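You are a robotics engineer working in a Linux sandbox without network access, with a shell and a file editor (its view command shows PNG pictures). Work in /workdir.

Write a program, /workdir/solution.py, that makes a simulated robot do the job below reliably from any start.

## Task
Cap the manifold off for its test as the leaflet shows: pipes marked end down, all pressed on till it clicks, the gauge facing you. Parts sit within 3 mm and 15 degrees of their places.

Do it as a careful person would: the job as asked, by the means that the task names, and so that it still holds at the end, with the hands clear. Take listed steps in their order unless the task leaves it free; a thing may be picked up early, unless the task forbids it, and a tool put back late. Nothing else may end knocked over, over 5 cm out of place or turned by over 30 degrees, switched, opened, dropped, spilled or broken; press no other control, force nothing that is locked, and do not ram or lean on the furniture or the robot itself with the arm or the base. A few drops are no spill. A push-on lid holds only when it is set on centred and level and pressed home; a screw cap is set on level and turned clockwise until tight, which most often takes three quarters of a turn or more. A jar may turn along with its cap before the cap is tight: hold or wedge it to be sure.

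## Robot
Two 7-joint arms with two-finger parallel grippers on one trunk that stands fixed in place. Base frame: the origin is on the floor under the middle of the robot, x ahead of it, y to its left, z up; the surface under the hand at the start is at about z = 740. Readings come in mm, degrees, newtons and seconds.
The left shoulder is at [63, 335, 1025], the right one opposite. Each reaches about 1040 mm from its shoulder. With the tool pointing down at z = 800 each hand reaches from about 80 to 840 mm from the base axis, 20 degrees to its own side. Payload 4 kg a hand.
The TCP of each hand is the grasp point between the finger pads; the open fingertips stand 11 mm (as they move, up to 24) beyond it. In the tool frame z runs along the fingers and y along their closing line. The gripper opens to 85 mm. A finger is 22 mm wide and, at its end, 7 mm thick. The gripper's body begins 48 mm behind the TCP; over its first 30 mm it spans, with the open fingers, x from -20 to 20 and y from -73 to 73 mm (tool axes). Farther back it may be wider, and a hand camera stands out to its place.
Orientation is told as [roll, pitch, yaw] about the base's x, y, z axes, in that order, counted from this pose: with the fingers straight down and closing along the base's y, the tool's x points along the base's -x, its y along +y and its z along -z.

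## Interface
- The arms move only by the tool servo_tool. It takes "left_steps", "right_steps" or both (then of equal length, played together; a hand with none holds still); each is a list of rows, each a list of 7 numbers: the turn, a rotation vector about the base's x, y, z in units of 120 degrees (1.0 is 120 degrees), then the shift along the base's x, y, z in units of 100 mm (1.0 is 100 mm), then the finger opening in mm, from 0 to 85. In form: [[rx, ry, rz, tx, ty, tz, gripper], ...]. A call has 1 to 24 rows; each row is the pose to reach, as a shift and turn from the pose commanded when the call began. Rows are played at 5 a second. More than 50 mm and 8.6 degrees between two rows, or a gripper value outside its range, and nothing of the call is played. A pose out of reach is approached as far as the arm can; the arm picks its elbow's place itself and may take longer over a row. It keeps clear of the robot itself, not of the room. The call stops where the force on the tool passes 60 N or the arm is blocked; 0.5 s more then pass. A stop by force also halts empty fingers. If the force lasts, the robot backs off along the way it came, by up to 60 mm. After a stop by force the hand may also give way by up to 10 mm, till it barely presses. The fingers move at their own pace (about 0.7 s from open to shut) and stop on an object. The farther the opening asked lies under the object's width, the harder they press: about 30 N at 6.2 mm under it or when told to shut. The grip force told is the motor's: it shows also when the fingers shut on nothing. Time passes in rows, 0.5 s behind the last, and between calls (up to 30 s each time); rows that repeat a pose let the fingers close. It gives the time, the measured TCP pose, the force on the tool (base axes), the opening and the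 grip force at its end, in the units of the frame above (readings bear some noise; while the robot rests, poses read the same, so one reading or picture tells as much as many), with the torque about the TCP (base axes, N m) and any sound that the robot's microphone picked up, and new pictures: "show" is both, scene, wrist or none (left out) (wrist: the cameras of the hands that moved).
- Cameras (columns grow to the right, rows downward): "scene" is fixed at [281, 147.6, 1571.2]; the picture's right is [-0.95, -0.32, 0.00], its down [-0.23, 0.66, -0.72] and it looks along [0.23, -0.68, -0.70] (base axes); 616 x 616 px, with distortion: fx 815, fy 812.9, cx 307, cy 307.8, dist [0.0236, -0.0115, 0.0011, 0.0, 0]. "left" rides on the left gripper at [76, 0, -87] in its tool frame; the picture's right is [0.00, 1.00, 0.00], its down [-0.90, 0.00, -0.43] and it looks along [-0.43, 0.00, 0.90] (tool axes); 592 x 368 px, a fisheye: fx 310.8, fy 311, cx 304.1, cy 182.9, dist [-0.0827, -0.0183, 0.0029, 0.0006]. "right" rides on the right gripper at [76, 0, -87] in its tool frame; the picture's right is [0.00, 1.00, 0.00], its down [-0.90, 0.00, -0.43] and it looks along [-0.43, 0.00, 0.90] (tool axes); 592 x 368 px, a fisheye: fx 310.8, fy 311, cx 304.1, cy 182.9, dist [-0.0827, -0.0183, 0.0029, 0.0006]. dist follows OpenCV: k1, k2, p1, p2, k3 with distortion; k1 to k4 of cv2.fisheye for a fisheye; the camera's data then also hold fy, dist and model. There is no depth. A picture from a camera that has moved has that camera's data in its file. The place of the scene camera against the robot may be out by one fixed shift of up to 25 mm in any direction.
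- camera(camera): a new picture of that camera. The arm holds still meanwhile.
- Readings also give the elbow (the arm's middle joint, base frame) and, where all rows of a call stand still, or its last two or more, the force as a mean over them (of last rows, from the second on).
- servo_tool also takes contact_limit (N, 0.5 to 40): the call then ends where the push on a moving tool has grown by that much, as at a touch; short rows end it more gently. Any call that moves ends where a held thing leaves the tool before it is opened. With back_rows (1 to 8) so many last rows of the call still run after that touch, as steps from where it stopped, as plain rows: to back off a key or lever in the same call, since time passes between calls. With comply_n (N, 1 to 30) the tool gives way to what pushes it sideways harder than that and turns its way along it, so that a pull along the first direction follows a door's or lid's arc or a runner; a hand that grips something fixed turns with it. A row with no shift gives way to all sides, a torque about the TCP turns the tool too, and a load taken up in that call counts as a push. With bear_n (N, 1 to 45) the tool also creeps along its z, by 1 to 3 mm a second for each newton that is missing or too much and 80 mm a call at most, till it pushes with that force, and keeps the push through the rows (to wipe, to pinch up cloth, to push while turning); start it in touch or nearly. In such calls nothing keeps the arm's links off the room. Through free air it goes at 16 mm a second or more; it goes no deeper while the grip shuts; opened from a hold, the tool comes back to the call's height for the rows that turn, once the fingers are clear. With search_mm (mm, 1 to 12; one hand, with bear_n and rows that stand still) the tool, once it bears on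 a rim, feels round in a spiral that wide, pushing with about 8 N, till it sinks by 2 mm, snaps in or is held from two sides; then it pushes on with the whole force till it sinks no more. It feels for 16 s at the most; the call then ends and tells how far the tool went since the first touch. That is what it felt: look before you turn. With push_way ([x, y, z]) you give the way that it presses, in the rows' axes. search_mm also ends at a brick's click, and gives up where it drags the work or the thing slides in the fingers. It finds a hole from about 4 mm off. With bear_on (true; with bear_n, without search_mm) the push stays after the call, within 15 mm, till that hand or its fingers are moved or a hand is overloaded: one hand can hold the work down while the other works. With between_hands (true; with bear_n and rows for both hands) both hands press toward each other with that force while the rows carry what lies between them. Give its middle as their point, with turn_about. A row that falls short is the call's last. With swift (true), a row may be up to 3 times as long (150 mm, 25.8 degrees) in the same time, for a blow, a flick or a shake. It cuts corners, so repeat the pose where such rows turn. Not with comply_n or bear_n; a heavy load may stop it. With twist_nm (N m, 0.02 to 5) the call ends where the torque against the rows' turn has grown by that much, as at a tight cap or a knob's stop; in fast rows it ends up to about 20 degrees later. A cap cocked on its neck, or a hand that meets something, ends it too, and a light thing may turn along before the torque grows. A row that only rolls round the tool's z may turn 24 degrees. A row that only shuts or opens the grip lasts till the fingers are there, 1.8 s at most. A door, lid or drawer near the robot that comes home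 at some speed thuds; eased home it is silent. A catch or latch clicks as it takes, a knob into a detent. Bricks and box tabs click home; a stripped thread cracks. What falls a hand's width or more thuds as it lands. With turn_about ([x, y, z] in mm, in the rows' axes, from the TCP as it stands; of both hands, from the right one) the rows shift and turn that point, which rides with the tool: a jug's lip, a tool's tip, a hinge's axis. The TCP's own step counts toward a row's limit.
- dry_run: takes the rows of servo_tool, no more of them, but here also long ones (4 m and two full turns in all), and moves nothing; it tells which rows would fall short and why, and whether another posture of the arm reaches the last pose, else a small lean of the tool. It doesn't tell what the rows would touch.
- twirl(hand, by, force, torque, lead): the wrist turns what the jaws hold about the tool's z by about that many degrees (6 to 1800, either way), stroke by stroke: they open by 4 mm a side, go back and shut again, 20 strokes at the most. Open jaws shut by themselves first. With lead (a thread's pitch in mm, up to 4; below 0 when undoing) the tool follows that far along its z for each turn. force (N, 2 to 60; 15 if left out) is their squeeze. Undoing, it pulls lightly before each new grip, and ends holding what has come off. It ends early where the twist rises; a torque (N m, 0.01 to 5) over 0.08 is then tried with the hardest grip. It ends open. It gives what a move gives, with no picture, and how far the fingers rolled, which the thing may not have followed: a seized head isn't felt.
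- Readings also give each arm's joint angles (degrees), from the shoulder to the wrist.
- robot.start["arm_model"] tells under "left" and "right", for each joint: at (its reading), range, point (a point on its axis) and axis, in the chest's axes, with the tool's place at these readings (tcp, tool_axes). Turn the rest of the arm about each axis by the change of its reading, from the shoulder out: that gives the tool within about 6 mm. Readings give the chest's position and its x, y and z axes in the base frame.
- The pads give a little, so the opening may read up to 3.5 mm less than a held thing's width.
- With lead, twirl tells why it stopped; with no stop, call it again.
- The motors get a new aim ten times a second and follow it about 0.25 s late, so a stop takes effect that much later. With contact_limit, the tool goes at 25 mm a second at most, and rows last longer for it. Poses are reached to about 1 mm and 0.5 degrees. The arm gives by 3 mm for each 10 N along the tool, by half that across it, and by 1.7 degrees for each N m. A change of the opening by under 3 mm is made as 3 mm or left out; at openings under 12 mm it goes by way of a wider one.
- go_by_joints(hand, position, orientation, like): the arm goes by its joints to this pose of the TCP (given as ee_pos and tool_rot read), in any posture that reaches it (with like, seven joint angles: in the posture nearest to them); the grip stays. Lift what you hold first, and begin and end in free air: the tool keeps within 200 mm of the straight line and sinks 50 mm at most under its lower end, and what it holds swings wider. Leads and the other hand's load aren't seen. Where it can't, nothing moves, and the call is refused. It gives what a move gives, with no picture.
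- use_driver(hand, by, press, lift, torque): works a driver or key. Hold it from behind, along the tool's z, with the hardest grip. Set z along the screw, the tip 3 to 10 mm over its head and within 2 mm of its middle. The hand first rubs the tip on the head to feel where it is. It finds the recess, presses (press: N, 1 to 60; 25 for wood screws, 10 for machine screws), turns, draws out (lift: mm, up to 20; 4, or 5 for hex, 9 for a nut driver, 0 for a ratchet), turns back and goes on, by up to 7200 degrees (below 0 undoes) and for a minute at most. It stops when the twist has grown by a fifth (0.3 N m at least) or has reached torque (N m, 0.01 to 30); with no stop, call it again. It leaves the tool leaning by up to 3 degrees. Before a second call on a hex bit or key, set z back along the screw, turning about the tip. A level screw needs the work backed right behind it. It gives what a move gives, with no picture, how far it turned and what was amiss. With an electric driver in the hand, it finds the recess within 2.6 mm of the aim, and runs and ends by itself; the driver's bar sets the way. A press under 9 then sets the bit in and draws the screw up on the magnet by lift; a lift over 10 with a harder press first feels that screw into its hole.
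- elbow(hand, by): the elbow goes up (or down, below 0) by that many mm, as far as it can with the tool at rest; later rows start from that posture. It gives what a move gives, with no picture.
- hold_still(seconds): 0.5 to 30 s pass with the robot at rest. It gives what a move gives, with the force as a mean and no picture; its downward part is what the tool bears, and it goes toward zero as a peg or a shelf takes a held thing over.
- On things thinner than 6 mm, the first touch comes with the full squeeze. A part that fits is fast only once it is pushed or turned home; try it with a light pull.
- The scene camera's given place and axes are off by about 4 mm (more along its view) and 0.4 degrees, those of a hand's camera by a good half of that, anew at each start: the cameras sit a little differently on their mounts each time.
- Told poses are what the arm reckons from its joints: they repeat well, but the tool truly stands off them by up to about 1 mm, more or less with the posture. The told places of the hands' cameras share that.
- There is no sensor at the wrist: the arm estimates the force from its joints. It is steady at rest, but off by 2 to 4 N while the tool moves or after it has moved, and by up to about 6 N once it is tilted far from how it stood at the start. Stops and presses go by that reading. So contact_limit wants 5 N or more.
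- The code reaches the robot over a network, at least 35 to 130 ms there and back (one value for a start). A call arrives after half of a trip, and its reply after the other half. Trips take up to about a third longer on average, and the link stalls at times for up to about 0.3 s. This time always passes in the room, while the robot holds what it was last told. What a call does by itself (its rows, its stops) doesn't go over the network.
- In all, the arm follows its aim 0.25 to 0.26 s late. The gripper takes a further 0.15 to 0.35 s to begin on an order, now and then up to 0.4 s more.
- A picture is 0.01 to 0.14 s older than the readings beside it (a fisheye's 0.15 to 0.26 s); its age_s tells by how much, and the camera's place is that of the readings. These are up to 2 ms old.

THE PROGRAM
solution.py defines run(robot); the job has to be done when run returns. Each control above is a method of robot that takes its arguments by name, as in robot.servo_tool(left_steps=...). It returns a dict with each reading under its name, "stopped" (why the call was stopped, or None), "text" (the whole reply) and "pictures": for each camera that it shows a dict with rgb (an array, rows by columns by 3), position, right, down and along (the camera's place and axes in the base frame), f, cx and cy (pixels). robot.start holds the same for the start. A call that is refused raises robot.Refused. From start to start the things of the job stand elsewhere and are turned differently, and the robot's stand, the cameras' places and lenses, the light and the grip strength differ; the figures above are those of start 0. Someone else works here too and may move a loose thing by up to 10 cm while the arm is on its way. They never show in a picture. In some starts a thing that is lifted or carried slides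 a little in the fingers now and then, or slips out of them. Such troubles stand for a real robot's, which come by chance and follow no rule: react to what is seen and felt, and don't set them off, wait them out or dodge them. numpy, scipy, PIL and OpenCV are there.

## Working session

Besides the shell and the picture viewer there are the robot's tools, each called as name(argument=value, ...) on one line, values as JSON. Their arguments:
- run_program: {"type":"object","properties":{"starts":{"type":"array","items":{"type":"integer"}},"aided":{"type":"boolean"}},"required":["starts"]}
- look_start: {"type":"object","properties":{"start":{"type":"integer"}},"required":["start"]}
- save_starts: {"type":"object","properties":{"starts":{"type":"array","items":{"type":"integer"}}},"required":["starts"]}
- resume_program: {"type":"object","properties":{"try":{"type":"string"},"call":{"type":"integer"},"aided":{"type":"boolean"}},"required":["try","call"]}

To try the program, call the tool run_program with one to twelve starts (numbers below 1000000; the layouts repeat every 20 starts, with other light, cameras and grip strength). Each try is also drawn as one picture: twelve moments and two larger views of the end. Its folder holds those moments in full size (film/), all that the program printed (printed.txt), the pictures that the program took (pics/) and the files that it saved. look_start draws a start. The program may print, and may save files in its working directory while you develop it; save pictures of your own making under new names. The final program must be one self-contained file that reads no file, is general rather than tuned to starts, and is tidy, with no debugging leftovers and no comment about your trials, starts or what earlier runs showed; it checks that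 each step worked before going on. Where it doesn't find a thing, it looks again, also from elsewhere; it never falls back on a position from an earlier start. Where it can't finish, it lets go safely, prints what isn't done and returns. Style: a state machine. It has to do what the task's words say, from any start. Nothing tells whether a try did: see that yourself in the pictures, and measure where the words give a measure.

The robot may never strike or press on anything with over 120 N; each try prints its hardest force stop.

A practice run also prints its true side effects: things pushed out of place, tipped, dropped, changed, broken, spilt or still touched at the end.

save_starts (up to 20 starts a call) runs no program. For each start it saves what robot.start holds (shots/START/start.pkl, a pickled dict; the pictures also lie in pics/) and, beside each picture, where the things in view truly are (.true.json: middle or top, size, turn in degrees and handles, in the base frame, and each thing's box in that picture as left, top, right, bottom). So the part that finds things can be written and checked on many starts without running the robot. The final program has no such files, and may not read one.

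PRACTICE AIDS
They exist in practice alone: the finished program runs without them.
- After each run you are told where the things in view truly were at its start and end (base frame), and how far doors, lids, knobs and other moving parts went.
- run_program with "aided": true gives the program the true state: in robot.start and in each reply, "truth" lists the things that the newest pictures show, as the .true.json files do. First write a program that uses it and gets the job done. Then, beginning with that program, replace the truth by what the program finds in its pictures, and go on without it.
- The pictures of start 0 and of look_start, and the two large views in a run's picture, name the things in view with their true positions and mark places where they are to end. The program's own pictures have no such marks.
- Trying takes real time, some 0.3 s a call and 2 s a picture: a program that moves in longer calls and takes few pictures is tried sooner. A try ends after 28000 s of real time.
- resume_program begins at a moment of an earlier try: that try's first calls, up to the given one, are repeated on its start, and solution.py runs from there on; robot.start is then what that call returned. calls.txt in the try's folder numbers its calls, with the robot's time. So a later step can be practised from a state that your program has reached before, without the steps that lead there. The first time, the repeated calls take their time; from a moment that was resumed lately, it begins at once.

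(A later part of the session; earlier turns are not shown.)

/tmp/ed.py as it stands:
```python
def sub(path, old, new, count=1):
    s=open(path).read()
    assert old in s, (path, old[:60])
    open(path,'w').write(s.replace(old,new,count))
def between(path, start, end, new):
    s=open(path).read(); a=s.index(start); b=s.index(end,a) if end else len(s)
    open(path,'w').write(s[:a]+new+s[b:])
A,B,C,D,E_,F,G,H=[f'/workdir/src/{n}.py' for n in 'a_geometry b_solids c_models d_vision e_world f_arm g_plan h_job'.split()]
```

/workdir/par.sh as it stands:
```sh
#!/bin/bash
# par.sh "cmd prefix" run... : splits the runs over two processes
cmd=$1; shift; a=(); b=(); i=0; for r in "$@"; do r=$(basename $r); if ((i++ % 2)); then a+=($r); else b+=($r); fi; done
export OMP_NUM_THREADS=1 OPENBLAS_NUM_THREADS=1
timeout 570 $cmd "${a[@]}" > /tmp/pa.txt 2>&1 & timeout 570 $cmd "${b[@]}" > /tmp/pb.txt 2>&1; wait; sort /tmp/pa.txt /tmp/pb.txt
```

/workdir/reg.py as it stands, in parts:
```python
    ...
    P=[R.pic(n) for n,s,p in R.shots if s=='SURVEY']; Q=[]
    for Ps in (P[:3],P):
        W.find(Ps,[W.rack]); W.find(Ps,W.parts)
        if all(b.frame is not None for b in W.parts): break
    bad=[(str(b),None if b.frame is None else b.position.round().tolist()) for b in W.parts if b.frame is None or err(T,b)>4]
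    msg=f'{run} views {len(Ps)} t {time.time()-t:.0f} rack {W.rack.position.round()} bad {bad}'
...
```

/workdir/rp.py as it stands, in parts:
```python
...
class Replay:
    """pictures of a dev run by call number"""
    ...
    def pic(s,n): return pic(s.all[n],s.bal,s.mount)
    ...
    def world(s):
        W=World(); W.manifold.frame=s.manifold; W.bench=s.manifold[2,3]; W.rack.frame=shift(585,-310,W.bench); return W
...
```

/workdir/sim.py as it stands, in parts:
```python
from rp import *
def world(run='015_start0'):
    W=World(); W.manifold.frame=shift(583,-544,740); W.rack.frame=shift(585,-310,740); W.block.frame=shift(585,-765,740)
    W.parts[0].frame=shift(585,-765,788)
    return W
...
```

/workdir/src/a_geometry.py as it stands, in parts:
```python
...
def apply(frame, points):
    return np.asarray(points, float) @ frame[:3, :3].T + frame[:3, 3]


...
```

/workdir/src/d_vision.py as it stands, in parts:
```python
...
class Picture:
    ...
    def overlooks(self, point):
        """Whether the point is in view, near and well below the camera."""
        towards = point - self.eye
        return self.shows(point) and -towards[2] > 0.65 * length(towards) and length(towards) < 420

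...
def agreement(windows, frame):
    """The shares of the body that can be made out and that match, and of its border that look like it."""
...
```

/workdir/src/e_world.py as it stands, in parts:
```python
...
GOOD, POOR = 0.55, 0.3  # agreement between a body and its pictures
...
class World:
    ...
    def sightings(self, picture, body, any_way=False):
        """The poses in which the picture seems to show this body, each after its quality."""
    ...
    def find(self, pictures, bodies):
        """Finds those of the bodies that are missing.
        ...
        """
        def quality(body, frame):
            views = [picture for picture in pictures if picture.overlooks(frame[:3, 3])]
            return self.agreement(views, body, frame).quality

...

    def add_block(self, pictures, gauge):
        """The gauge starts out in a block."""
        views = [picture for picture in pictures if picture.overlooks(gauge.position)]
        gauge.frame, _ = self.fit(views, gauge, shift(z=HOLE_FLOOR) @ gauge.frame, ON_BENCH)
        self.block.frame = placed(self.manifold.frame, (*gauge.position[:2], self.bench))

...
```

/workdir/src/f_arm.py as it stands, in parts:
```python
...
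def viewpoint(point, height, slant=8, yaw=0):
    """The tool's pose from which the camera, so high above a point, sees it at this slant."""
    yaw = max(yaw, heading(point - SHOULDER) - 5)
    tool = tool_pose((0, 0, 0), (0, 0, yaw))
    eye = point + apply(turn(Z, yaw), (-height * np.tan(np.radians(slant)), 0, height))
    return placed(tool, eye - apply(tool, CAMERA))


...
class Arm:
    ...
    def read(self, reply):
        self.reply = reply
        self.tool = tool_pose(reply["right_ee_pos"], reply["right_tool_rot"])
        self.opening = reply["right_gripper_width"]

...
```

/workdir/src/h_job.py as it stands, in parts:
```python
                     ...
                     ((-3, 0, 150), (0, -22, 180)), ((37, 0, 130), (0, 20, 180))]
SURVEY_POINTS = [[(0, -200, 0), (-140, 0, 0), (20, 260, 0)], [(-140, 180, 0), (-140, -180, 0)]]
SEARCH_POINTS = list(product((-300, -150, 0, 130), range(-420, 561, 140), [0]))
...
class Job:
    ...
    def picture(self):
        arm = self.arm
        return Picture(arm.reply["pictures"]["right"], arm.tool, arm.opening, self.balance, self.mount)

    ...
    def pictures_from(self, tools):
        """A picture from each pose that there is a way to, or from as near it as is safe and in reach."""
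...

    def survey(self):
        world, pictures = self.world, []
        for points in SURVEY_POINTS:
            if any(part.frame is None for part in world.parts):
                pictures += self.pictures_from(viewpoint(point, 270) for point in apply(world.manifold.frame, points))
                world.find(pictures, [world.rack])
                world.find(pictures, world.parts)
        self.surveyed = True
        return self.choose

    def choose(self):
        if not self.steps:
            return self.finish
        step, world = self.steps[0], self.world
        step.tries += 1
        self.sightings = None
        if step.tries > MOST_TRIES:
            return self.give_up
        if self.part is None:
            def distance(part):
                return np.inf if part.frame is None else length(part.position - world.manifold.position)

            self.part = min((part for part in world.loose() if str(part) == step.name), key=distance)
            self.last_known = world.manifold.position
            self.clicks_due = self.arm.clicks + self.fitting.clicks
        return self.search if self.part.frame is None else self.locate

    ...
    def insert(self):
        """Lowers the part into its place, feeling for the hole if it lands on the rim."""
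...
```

View /workdir/v/y1.png

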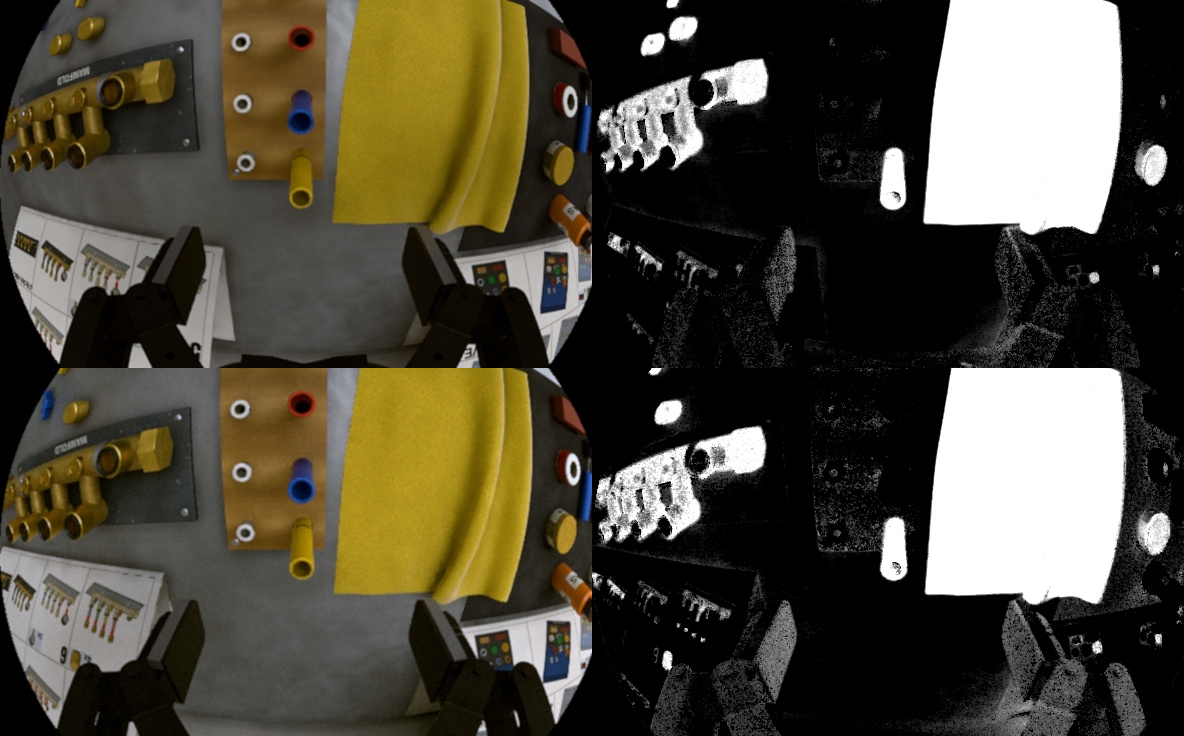

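```bash
cd /workdir; ./par.sh "python3 reg.py s" runs/015_start0 runs/015_start10 runs/017_start26; cat > /tmp/y2.py <<'E'
import sys; sys.path.insert(0,'/workdir')
from rp import *
for run in ('015_start0','017_start26'):
    R=Replay(run); W=R.world(); W.rack.frame=None
    P=[R.pic(n) for n,s,p in R.shots if s=='SURVEY'][:3]
    W.find(P,[W.rack]); print(W.rack.position)
    missing={str(b):b for b in W.parts}
    for b in missing.values():
        for i,p in enumerate(P):
            for q,f in W.sightings(p,b):
                if q>POOR:
                    vs=[j for j,pp in enumerate(P) if pp.overlooks(f[:3,3])]
                    a=W.agreement([P[j] for j in vs],b,f)
                    print(run,b,i,round(q,2),f[:3,3].round(),vs,round(a.seen,2),round(a.match,2),round(a.spill,2))
E
python3 /tmp/y2.py
```

```text
015_start0 views 4 t 5 rack [ 582. -309.  740.] bad [(yellow pipe, None), (stop end, [693, -286, 755])]
015_start10 views 4 t 6 rack [ 583. -310.  740.] bad [(yellow pipe, None), (stop end, [695, -286, 755])]
017_start26 views 5 t 6 rack [ 587. -308.  741.] bad [(yellow pipe, None), (stop end, [695, -285, 755])]
[ 581.68048582 -308.83931864  740.42      ]
015_start0 gauge 0 0.93 [ 584. -765.  782.] [0] 1.0 0.97 0.04
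015_start0 gauge 0 0.89 [ 503. -503.  782.] [0, 1, 2] 0.66 0.05 0.04
015_start0 gauge 0 0.91 [ 509. -494.  782.] [0, 1, 2] 0.69 0.07 0.04
015_start0 gauge 0 0.93 [ 584. -765.  782.] [0] 1.0 0.97 0.04
015_start0 red handle 1 0.96 [ 380. -639.  750.] [1] 1.0 0.96 0.0
015_start0 red handle 2 0.35 [ 556. -287.  764.] [2] 1.0 0.39 0.04
015_start0 yellow handle 0 0.5 [ 509. -572.  750.] [0, 1, 2] 0.91 0.69 0.22
015_start0 yellow handle 0 0.54 [ 507. -511.  750.] [0, 1, 2] 1.0 0.69 0.25
015_start0 yellow handle 1 0.41 [ 435. -476.  750.] [1] 1.0 0.59 0.2
015_start0 yellow handle 1 0.97 [ 450. -534.  750.] [1] 1.0 0.97 0.01
015_start0 yellow handle 1 0.51 [ 477. -398.  750.] [1] 1.0 0.8 0.29
015_start0 yellow handle 1 0.46 [ 513. -567.  750.] [0, 1, 2] 0.93 0.64 0.25
015_start0 yellow handle 1 0.47 [ 510. -507.  750.] [0, 1, 2] 1.0 0.72 0.28
015_start0 yellow handle 2 0.48 [ 508. -508.  750.] [0, 1, 2] 1.0 0.74 0.33
015_start0 yellow handle 2 0.7 [ 511. -564.  750.] [0, 1, 2] 0.98 0.7 0.27
015_start0 yellow handle 2 0.51 [ 673. -284.  764.] [2] 1.0 0.96 0.46
015_start0 green handle 1 0.92 [ 423. -685.  750.] [1] 1.0 0.92 0.0
015_start0 blue handle 1 0.96 [ 448. -631.  750.] [1] 1.0 0.96 0.0
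015_start0 blue handle 2 0.73 [ 622. -286.  764.] [2] 1.0 0.81 0.08
015_start0 red pipe 2 0.7 [ 558. -285.  789.] [2] 1.0 0.7 0.0
015_start0 yellow pipe 2 0.89 [ 662. -285.  789.] [2] 1.0 0.97 0.07
015_start0 blue pipe 2 0.8 [ 610. -285.  789.] [2] 1.0 0.81 0.0
015_start0 liner 1 0.78 [ 505. -333.  758.] [1] 1.0 0.79 0.0
015_start0 liner 1 0.75 [ 557. -333.  758.] [1, 2] 1.0 0.81 0.0
015_start0 liner 1 0.59 [ 608. -334.  758.] [1, 2] 1.0 0.77 0.0
015_start0 liner 2 0.83 [ 557. -333.  758.] [1, 2] 1.0 0.84 0.0
015_start0 liner 2 0.85 [ 609. -333.  758.] [1, 2] 1.0 0.8 0.0
015_start0 liner 2 0.82 [ 661. -333.  758.] [2] 1.0 0.87 0.04
015_start0 stop end 0 0.63 [ 510. -567.  755.] [0, 1, 2] 0.89 0.83 0.03
015_start0 stop end 0 0.8 [ 508. -506.  755.] [0, 1, 2] 1.0 0.9 0.05
015_start0 stop end 0 0.53 [ 569. -768.  755.] [0, 1] 1.0 0.84 0.33
015_start0 stop end 1 0.92 [ 434. -473.  755.] [1] 1.0 0.93 0.01
015_start0 stop end 1 0.49 [ 452. -535.  755.] [1] 1.0 0.59 0.1
015_start0 stop end 1 0.93 [ 476. -398.  755.] [1] 1.0 0.94 0.01
015_start0 stop end 1 0.93 [ 509. -567.  755.] [0, 1, 2] 0.89 0.84 0.03
015_start0 stop end 1 0.92 [ 509. -507.  755.] [0, 1, 2] 1.0 0.91 0.04
015_start0 stop end 1 0.31 [ 587. -753.  755.] [0, 1] 1.0 0.6 0.46
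015_start0 stop end 2 0.89 [ 508. -507.  755.] [0, 1, 2] 1.0 0.91 0.04
015_start0 stop end 2 0.9 [ 510. -565.  755.] [0, 1, 2] 0.9 0.82 0.03
015_start0 stop end 2 0.9 [ 693. -286.  755.] [2] 0.81 0.92 0.01
[ 586.64168917 -307.59345262  740.7       ]
017_start26 gauge 0 0.93 [ 585. -765.  783.] [0] 1.0 0.95 0.02
017_start26 gauge 0 0.91 [ 515. -509.  783.] [0, 1, 2] 0.63 0.14 0.01
017_start26 gauge 0 0.94 [ 585. -765.  783.] [0] 1.0 0.95 0.01
017_start26 gauge 0 0.35 [ 720. -754.  783.] [0] 1.0 0.42 0.07
017_start26 red handle 1 0.97 [ 409. -648.  751.] [1] 1.0 0.97 0.0
017_start26 red handle 2 0.45 [ 556. -286.  765.] [2] 1.0 0.49 0.05
017_start26 yellow handle 0 0.56 [ 521. -532.  751.] [0, 1, 2] 1.0 0.74 0.28
017_start26 yellow handle 1 0.97 [ 436. -564.  751.] [1] 1.0 0.97 0.0
017_start26 yellow handle 1 0.39 [ 437. -507.  751.] [1] 1.0 0.69 0.3
017_start26 yellow handle 1 0.51 [ 424. -392.  751.] [1] 1.0 0.7 0.18
017_start26 yellow handle 1 0.47 [ 459. -448.  751.] [1] 1.0 0.76 0.3
017_start26 yellow handle 1 0.45 [ 523. -529.  751.] [0, 1, 2] 1.0 0.68 0.31
017_start26 yellow handle 2 0.48 [ 521. -528.  751.] [0, 1, 2] 1.0 0.75 0.29
017_start26 yellow handle 2 0.55 [ 674. -286.  765.] [2] 1.0 0.99 0.44
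017_start26 green handle 1 0.92 [ 439. -707.  751.] [1] 1.0 0.94 0.02
017_start26 blue handle 0 0.82 [ 486. -603.  751.] [0, 1] 0.82 0.88 0.01
017_start26 blue handle 1 0.94 [ 488. -602.  751.] [0, 1] 0.85 0.88 0.01
017_start26 blue handle 2 0.72 [ 624. -286.  765.] [2] 1.0 0.81 0.1
017_start26 red pipe 2 0.81 [ 558. -285.  789.] [2] 1.0 0.81 0.0
017_start26 yellow pipe 2 0.9 [ 662. -284.  789.] [2] 1.0 0.97 0.06
017_start26 blue pipe 2 0.81 [ 610. -285.  789.] [2] 1.0 0.82 0.0
017_start26 liner 1 0.75 [ 506. -333.  758.] [1] 1.0 0.75 0.0
017_start26 liner 1 0.67 [ 558. -333.  758.] [1, 2] 1.0 0.82 0.0
017_start26 liner 2 0.87 [ 558. -333.  758.] [1, 2] 1.0 0.83 0.0
017_start26 liner 2 0.87 [ 610. -333.  758.] [2] 1.0 0.88 0.0
017_start26 liner 2 0.84 [ 662. -332.  758.] [2] 1.0 0.89 0.06
017_start26 liner 2 0.84 [ 662. -332.  758.] [2] 1.0 0.9 0.06
017_start26 stop end 0 0.88 [ 522. -527.  755.] [0, 1, 2] 1.0 0.93 0.05
017_start26 stop end 0 0.53 [ 570. -770.  755.] [0, 1] 1.0 0.8 0.29
017_start26 stop end 1 0.48 [ 439. -565.  755.] [1] 1.0 0.56 0.08
017_start26 stop end 1 0.91 [ 435. -505.  755.] [1] 1.0 0.93 0.02
017_start26 stop end 1 0.92 [ 426. -391.  755.] [1] 1.0 0.93 0.01
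017_start26 stop end 1 0.92 [ 460. -449.  755.] [1] 1.0 0.93 0.01
017_start26 stop end 1 0.92 [ 522. -528.  755.] [0, 1, 2] 1.0 0.93 0.05
017_start26 stop end 1 0.37 [ 591. -753.  755.] [0, 1] 1.0 0.59 0.43
017_start26 stop end 2 0.88 [ 522. -527.  755.] [0, 1, 2] 1.0 0.93 0.05
017_start26 stop end 2 0.92 [ 695. -285.  755.] [2] 0.69 0.92 0.0
```

```bash
cd /workdir; cat ed.py; python3 - <<'E'
from ed import *
between(E_,'        def quality(body, frame):\n','    def add_block','''        def merit(body, frame):
            views = [picture for picture in pictures if picture.overlooks(frame[:3, 3])]
            found = self.agreement(views, body, frame)
            return found.quality * found.seen if found.quality > GOOD else 0

        missing = {str(body): body for body in bodies if body.frame is None}
        found = [(body, frame) for body, picture in product(missing.values(), pictures)
                 for quality, frame in self.sightings(picture, body) if quality > POOR]
        for sample, frame in sorted(found, key=lambda each: -merit(*each)):
            body = next((body for body in bodies if body.frame is None and str(body) == str(sample)), None)
            if body and merit(body, frame):
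                body.frame = frame
                if body.kind == "gauge" and self.block.frame is None:
                    self.add_block(pictures, body)

''')
sub(H,'SURVEY_POINTS = [[(0, -200, 0), (-140, 0, 0), (20, 260, 0)], [(-140, 180, 0), (-140, -180, 0)]]','SURVEY_POINTS = [(0, -200, 0), (-140, -180, 0), (-140, 0, 0), (-140, 180, 0), (-50, 260, 0), (30, 230, 0)]')
between(H,'    def survey(self):','    def choose','''    def survey(self):
        world = self.world
        points = apply(world.manifold.frame, SURVEY_POINTS)
        pictures = list(self.pictures_from(viewpoint(point, 270) for point in points))
        world.find(pictures, [world.rack])
        world.find(pictures, world.parts)
        self.surveyed = True
        return self.choose

''')
E
sed -n '/def find/,/def add_block/p' src/e_world.py; sed -n '/def survey/,/def choose/p' src/h_job.py; python3 states.py 017 | head -40
```

```text
def sub(path, old, new, count=1):
    s=open(path).read()
    assert old in s, (path, old[:60])
    open(path,'w').write(s.replace(old,new,count))
def between(path, start, end, new):
    s=open(path).read(); a=s.index(start); b=s.index(end,a) if end else len(s)
    open(path,'w').write(s[:a]+new+s[b:])
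A,B,C,D,E_,F,G,H=[f'/workdir/src/{n}.py' for n in 'a_geometry b_solids c_models d_vision e_world f_arm g_plan h_job'.split()]
    def find(self, pictures, bodies):
        """Finds those of the bodies that are missing.

        Brass, wood and yellow look alike, so what fits all the pictures best is settled first.
        """
        def merit(body, frame):
            views = [picture for picture in pictures if picture.overlooks(frame[:3, 3])]
            found = self.agreement(views, body, frame)
            return found.quality * found.seen if found.quality > GOOD else 0

        missing = {str(body): body for body in bodies if body.frame is None}
        found = [(body, frame) for body, picture in product(missing.values(), pictures)
                 for quality, frame in self.sightings(picture, body) if quality > POOR]
        for sample, frame in sorted(found, key=lambda each: -merit(*each)):
            body = next((body for body in bodies if body.frame is None and str(body) == str(sample)), None)
            if body and merit(body, frame):
                body.frame = frame
                if body.kind == "gauge" and self.block.frame is None:
                    self.add_block(pictures, body)

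    def add_block(self, pictures, gauge):
    def survey(self):
        world = self.world
        points = apply(world.manifold.frame, SURVEY_POINTS)
        pictures = list(self.pictures_from(viewpoint(point, 270) for point in points))
        world.find(pictures, [world.rack])
        world.find(pictures, world.parts)
        self.surveyed = True
        return self.choose

    def choose(self):
017_start15 parts 16 searches 0 pops 0  [red handle@74: l g l l g c i p] [stop end@283: l g RIGHT l g RIGHT l g RIGHT l SEARCH l SEARCH l SEARCH l SEARCH SEARCH l SEARCH l SEARCH l SEARCH l SEARCH GIVEUP end]
017_start17 parts 10 searches 0 pops 0  [liner@164: l g RIGHT l SEARCH l SEARCH l SEARCH l SEARCH l SEARCH l SEARCH l SEARCH l SEARCH l SEARCH l SEARCH l SEARCH l SEARCH l SEARCH l SEARCH l SEARCH l g RIGHT l SEARCH l SEARCH l g RIGHT BACK l g RIGHT BACK BACK l g RIGHT BACK BACK l g RIGHT BACK BACK l g RIGHT BACK BACK l g RIGHT BACK BACK l g RIGHT BACK BACK l g RIGHT BACK l g RIGHT BACK l g RIGHT GIVEUP end]
017_start18 parts 10 searches 2 pops 0  [liner@194: l SEARCH l SEARCH l SEARCH l SEARCH l SEARCH l l SEARCH l SEARCH l SEARCH l SEARCH l SEARCH l SEARCH l SEARCH l SEARCH l SEARCH l SEARCH l SEARCH l SEARCH l SEARCH l l g RIGHT l g RIGHT l g RIGHT GIVEUP end]
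017_start19 parts 10 searches 0 pops 0  [yellow handle@57: l l g c i p] [liner@176: l SEARCH l SEARCH l SEARCH l SEARCH l SEARCH l SEARCH l SEARCH l SEARCH l SEARCH l SEARCH l SEARCH l SEARCH l SEARCH l g RIGHT l g RIGHT l g RIGHT l g RIGHT GIVEUP end]
017_start22 parts 17 searches 1 pops 2  
017_start23 parts 7 searches 0 pops 0  [yellow pipe@121: l SEARCH l SEARCH l SEARCH l g RIGHT BACK l g RIGHT l SEARCH l SEARCH l SEARCH l SEARCH l SEARCH l SEARCH l SEARCH l SEARCH l SEARCH l SEARCH l SEARCH l SEARCH l SEARCH l g RIGHT l SEARCH l SEARCH l SEARCH l SEARCH SEARCH l SEARCH l SEARCH l SEARCH l g RIGHT l SEARCH l SEARCH l SEARCH l GIVEUP end]
017_start26 parts 17 searches 0 pops 0  [yellow handle@57: l l g RIGHT l g l g l g RIGHT l g l g RIGHT l l g c i p]
017_start28 parts 17 searches 3 pops 3  [green handle@40: l g RIGHT PUT l g c i p] [stop end@287: l g c BACK SEARCH l g c i p]
017_start31 parts 11 searches 1 pops 0  [liner@185: l SEARCH l SEARCH l SEARCH l SEARCH l SEARCH l l SEARCH l SEARCH l SEARCH l SEARCH l SEARCH l SEARCH l SEARCH l SEARCH l SEARCH l SEARCH l SEARCH l SEARCH l l g RIGHT l g RIGHT l g RIGHT GIVEUP end]
017_start34 parts 7 searches 1 pops 0  [yellow pipe@124: l SEARCH l SEARCH l SEARCH l SEARCH l g RIGHT l SEARCH l SEARCH l SEARCH l SEARCH l SEARCH l SEARCH l SEARCH SEARCH l SEARCH l SEARCH l SEARCH l SEARCH l SEARCH l SEARCH l SEARCH GIVEUP end]
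```

```bash
cd /workdir; python3 - <<'E'
import re
s=open('reg.py').read()
s=s.replace('''    for Ps in (P[:3],P):
        W.find(Ps,[W.rack]); W.find(Ps,W.parts)
        if all(b.frame is not None for b in W.parts): break
''','''    Ps=P; W.find(Ps,[W.rack]); W.find(Ps,W.parts)
''')
open('reg.py','w').write(s)
E
rm -rf /tmp/skip; ./par.sh "python3 reg.py s" $(ls -d runs/015_* runs/016_* runs/017_* | grep -v 016_start11 | grep start); cat ev.py
```

```text
015_start0 views 4 t 7 rack [ 585. -310.  740.] bad []
015_start10 views 4 t 8 rack [ 583. -310.  740.] bad []
015_start12 views 5 t 9 rack [ 583. -311.  740.] bad []
015_start13 views 4 t 8 rack [ 587. -310.  740.] bad []
015_start16 views 4 t 7 rack [ 585. -311.  740.] bad []
015_start2 views 4 t 8 rack [ 585. -310.  740.] bad []
015_start4 views 5 t 9 rack [ 588. -310.  741.] bad []
015_start5 views 5 t 9 rack [ 585. -311.  740.] bad []
015_start7 views 4 t 7 rack [ 584. -310.  740.] bad []
015_start9 views 4 t 7 rack [ 585. -311.  740.] bad []
016_start1 views 4 t 7 rack [ 585. -310.  740.] bad []
016_start14 views 5 t 9 rack [ 583. -308.  740.] bad []
016_start3 views 4 t 6 rack [ 586. -310.  740.] bad []
016_start5 views 5 t 9 rack [ 585. -311.  740.] bad []
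016_start8 views 4 t 7 rack [ 586. -310.  740.] bad []
017_start15 views 5 t 9 rack [ 585. -309.  740.] bad []
017_start17 views 4 t 7 rack [ 586. -311.  741.] bad []
017_start18 views 4 t 8 rack [ 584. -310.  740.] bad []
017_start19 views 5 t 8 rack [ 582. -309.  740.] bad []
017_start22 views 4 t 7 rack [ 585. -311.  740.] bad []
017_start23 views 5 t 8 rack [ 584. -310.  740.] bad []
017_start26 views 5 t 9 rack [ 585. -310.  741.] bad []
017_start28 views 4 t 7 rack [ 586. -310.  741.] bad []
017_start31 views 4 t 7 rack [ 585. -311.  740.] bad []
017_start34 views 5 t 9 rack [ 586. -311.  740.] bad []
# examine on recorded any-way locates: python3 ev.py kind run...
from rp import *
kind=sys.argv[1]; tiles=[]
for run in sys.argv[2:]:
    Ws=pickle.load(open(f'runs/{run}/worlds.pkl','rb')); seen=[]
    for k in sorted(Ws):
        b,i=Ws[k]
        if b[3+i][0]!=kind or b[3+i][2] is None: continue
        p0=b[3+i][2][:3,3]
        if any(length(p0-s)<10 for s in seen): continue
        seen.append(p0)
        W,part,P,tr=case(run,k)
        if len(P)<2: continue
        kn=[o.position for o in W.others(part) if o.kind==part.kind]
        tr=[t for t in tr if not any(length(t[0]-q)<6 for q in kn)]
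        t0=time.time(); f=W.examine(P,part,True); dt=time.time()-t0
        near=min(tr,key=lambda t:length((t[0]-(p0 if f is None else f[:3,3]))[:2])) if tr else None
        a=None if f is None else W.agreement(P,part,f)
        print(run[4:],k,p0.round(),'->',None if f is None else (f[:3,3].round(1),round(lean(f)),round(heading(f[:3,2])),np.round([a.seen,a.match,a.spill],2)),'truth',near and (near,round(length(near[0]-(p0 if f is None else f[:3,3])),1)),round(dt),flush=True)
        if f is not None:
            c=crops(W,part,P,f,size=120); cv2.putText(c,f'{run[9:]} {k}',(2,12),0,.45,(0,255,0)); tiles.append(c)
tiles+=[0*tiles[0]]*(-len(tiles)%3)
cv2.imwrite(f'v/ev_{sys.argv[2]}.png',np.vstack([np.hstack(tiles[i:i+3]) for i in range(0,len(tiles),3)]))
```

```bash
cd /workdir; ls runs | tr '\n' ' '; for r in runs/017_start*/; do echo == $r; grep -E -A2 "agree examine" $r/log.txt | grep -B2 -E "^  at .*-> (grasp|press)" | grep -E "agree|at " | paste - - | awk '{ $1=$1; print }' | grep -v "lean 0.0" ; done | head -120
```

```text
002_start0 003_start0 004_start0 005_start0 005_start1 005_start2 005_start3 006_start0 006_start10 006_start2 006_start4 006_start6 006_start9 007_start11 007_start9 008_start9 009_start9 010_start11 011_start3 011_start4 011_start7 011_start8 012_start1 013_start1 014_start1 015_start0 015_start10 015_start12 015_start13 015_start16 015_start2 015_start4 015_start5 015_start7 015_start9 016_start1 016_start11 016_start14 016_start3 016_start5 016_start8 017_start15 017_start17 017_start18 017_start19 017_start22 017_start23 017_start26 017_start28 017_start31 017_start34 == runs/017_start15/
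== runs/017_start17/
agree examine [1.0, 0.5, 0.01] [638.3, -653.6, 889.5] at [638.3, -653.6, 889.5] lean 143.2 hd 3.0 -> grasp
agree examine [1.0, 0.38, 0.07] [641.1, 40.4, 756.6] at [641.1, 40.4, 756.6] lean 143.1 hd -10.7 -> grasp
agree examine [1.0, 0.94, 0.29] [631.9, 243.9, 749.1] at [631.9, 243.9, 749.1] lean 119.5 hd 101.5 -> grasp
agree examine [1.0, 0.94, 0.35] [639.6, 253.1, 747.3] at [639.6, 253.1, 747.3] lean 85.0 hd 39.0 -> grasp
agree examine [1.0, 0.97, 0.28] [643.6, 264.1, 749.7] at [643.6, 264.1, 749.7] lean 120.3 hd 107.9 -> grasp
agree examine [1.0, 0.9, 0.37] [648.6, 279.5, 747.3] at [648.6, 279.5, 747.3] lean 85.0 hd 10.0 -> grasp
agree examine [1.0, 0.97, 0.32] [656.8, 288.5, 748.7] at [656.8, 288.5, 748.7] lean 46.8 hd -20.3 -> grasp
agree examine [1.0, 0.98, 0.34] [662.3, 293.0, 749.7] at [662.3, 293.0, 749.7] lean 44.9 hd 68.7 -> grasp
agree examine [1.0, 0.95, 0.38] [664.3, 299.0, 750.0] at [664.3, 299.0, 750.0] lean 44.9 hd 49.0 -> grasp
agree examine [1.0, 0.96, 0.29] [672.8, 299.8, 749.2] at [672.8, 299.8, 749.2] lean 43.0 hd 60.3 -> grasp
agree examine [1.0, 0.96, 0.35] [674.3, 301.0, 749.2] at [674.3, 301.0, 749.2] lean 41.7 hd 41.5 -> grasp
agree examine [1.0, 0.86, 0.3] [681.6, 308.7, 747.3] at [681.6, 308.7, 747.3] lean 85.0 hd 37.2 -> grasp
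== runs/017_start18/
agree examine [1.0, 0.82, 0.28] [737.4, 248.4, 746.8] at [737.4, 248.4, 746.8] lean 85.0 hd 38.0 -> grasp
agree examine [1.0, 0.83, 0.25] [738.8, 249.8, 746.8] at [738.8, 249.8, 746.8] lean 85.0 hd 35.0 -> grasp
agree examine [1.0, 0.8, 0.24] [738.3, 249.8, 746.8] at [738.3, 249.8, 746.8] lean 85.0 hd 35.0 -> grasp
== runs/017_start19/
agree examine [1.0, 0.84, 0.32] [749.6, 117.3, 746.8] at [749.6, 117.3, 746.8] lean 85.0 hd 5.0 -> grasp
agree examine [1.0, 0.83, 0.31] [751.8, 106.8, 746.8] at [751.8, 106.8, 746.8] lean 85.0 hd 22.0 -> grasp
agree examine [1.0, 0.83, 0.35] [750.5, 108.9, 746.8] at [750.5, 108.9, 746.8] lean 85.0 hd 30.0 -> grasp
agree examine [1.0, 0.84, 0.29] [751.3, 108.5, 746.8] at [751.3, 108.5, 746.8] lean 85.0 hd 24.5 -> grasp
== runs/017_start22/
== runs/017_start23/
agree examine [1.0, 0.99, 0.64] [656.7, -243.7, 747.6] at [656.7, -243.7, 747.6] lean 90.0 hd -92.0 -> grasp
agree examine [0.99, 1.0, 0.68] [681.3, -243.5, 747.6] at [681.3, -243.5, 747.6] lean 90.0 hd -90.8 -> grasp
agree examine [1.0, 1.0, 0.69] [518.4, -230.4, 747.6] at [518.4, -230.4, 747.6] lean 90.0 hd 78.0 -> grasp
agree examine [1.0, 1.0, 0.68] [519.1, -235.2, 747.6] at [519.1, -235.2, 747.6] lean 90.0 hd 80.8 -> grasp
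== runs/017_start26/
agree examine [1.0, 0.72, 0.24] [523.2, -529.5, 747.5] at [523.2, -529.5, 747.5] lean 90.0 hd 151.0 -> grasp
agree examine [1.0, 0.75, 0.24] [521.8, -530.4, 747.5] at [521.8, -530.4, 747.5] lean 90.0 hd 149.5 -> grasp
agree examine [1.0, 0.77, 0.36] [516.8, -529.2, 750.2] at [516.8, -529.2, 750.2] lean 180.0 hd -33.5 -> grasp
== runs/017_start28/
agree examine [0.99, 0.86, 0.01] [430.5, -522.8, 755.1] at [430.5, -522.8, 755.1] lean 1.4 hd 14.0 -> grasp
== runs/017_start31/
agree examine [1.0, 0.9, 0.34] [816.9, 182.1, 747.0] at [816.9, 182.1, 747.0] lean 85.0 hd 1.8 -> grasp
agree examine [1.0, 0.89, 0.39] [818.7, 184.6, 747.0] at [818.7, 184.6, 747.0] lean 85.0 hd 29.7 -> grasp
agree examine [1.0, 0.9, 0.36] [817.2, 182.6, 747.0] at [817.2, 182.6, 747.0] lean 85.0 hd 5.0 -> grasp
== runs/017_start34/
agree examine [1.0, 0.99, 0.69] [651.8, -243.7, 747.7] at [651.8, -243.7, 747.7] lean 90.0 hd -93.0 -> grasp
```

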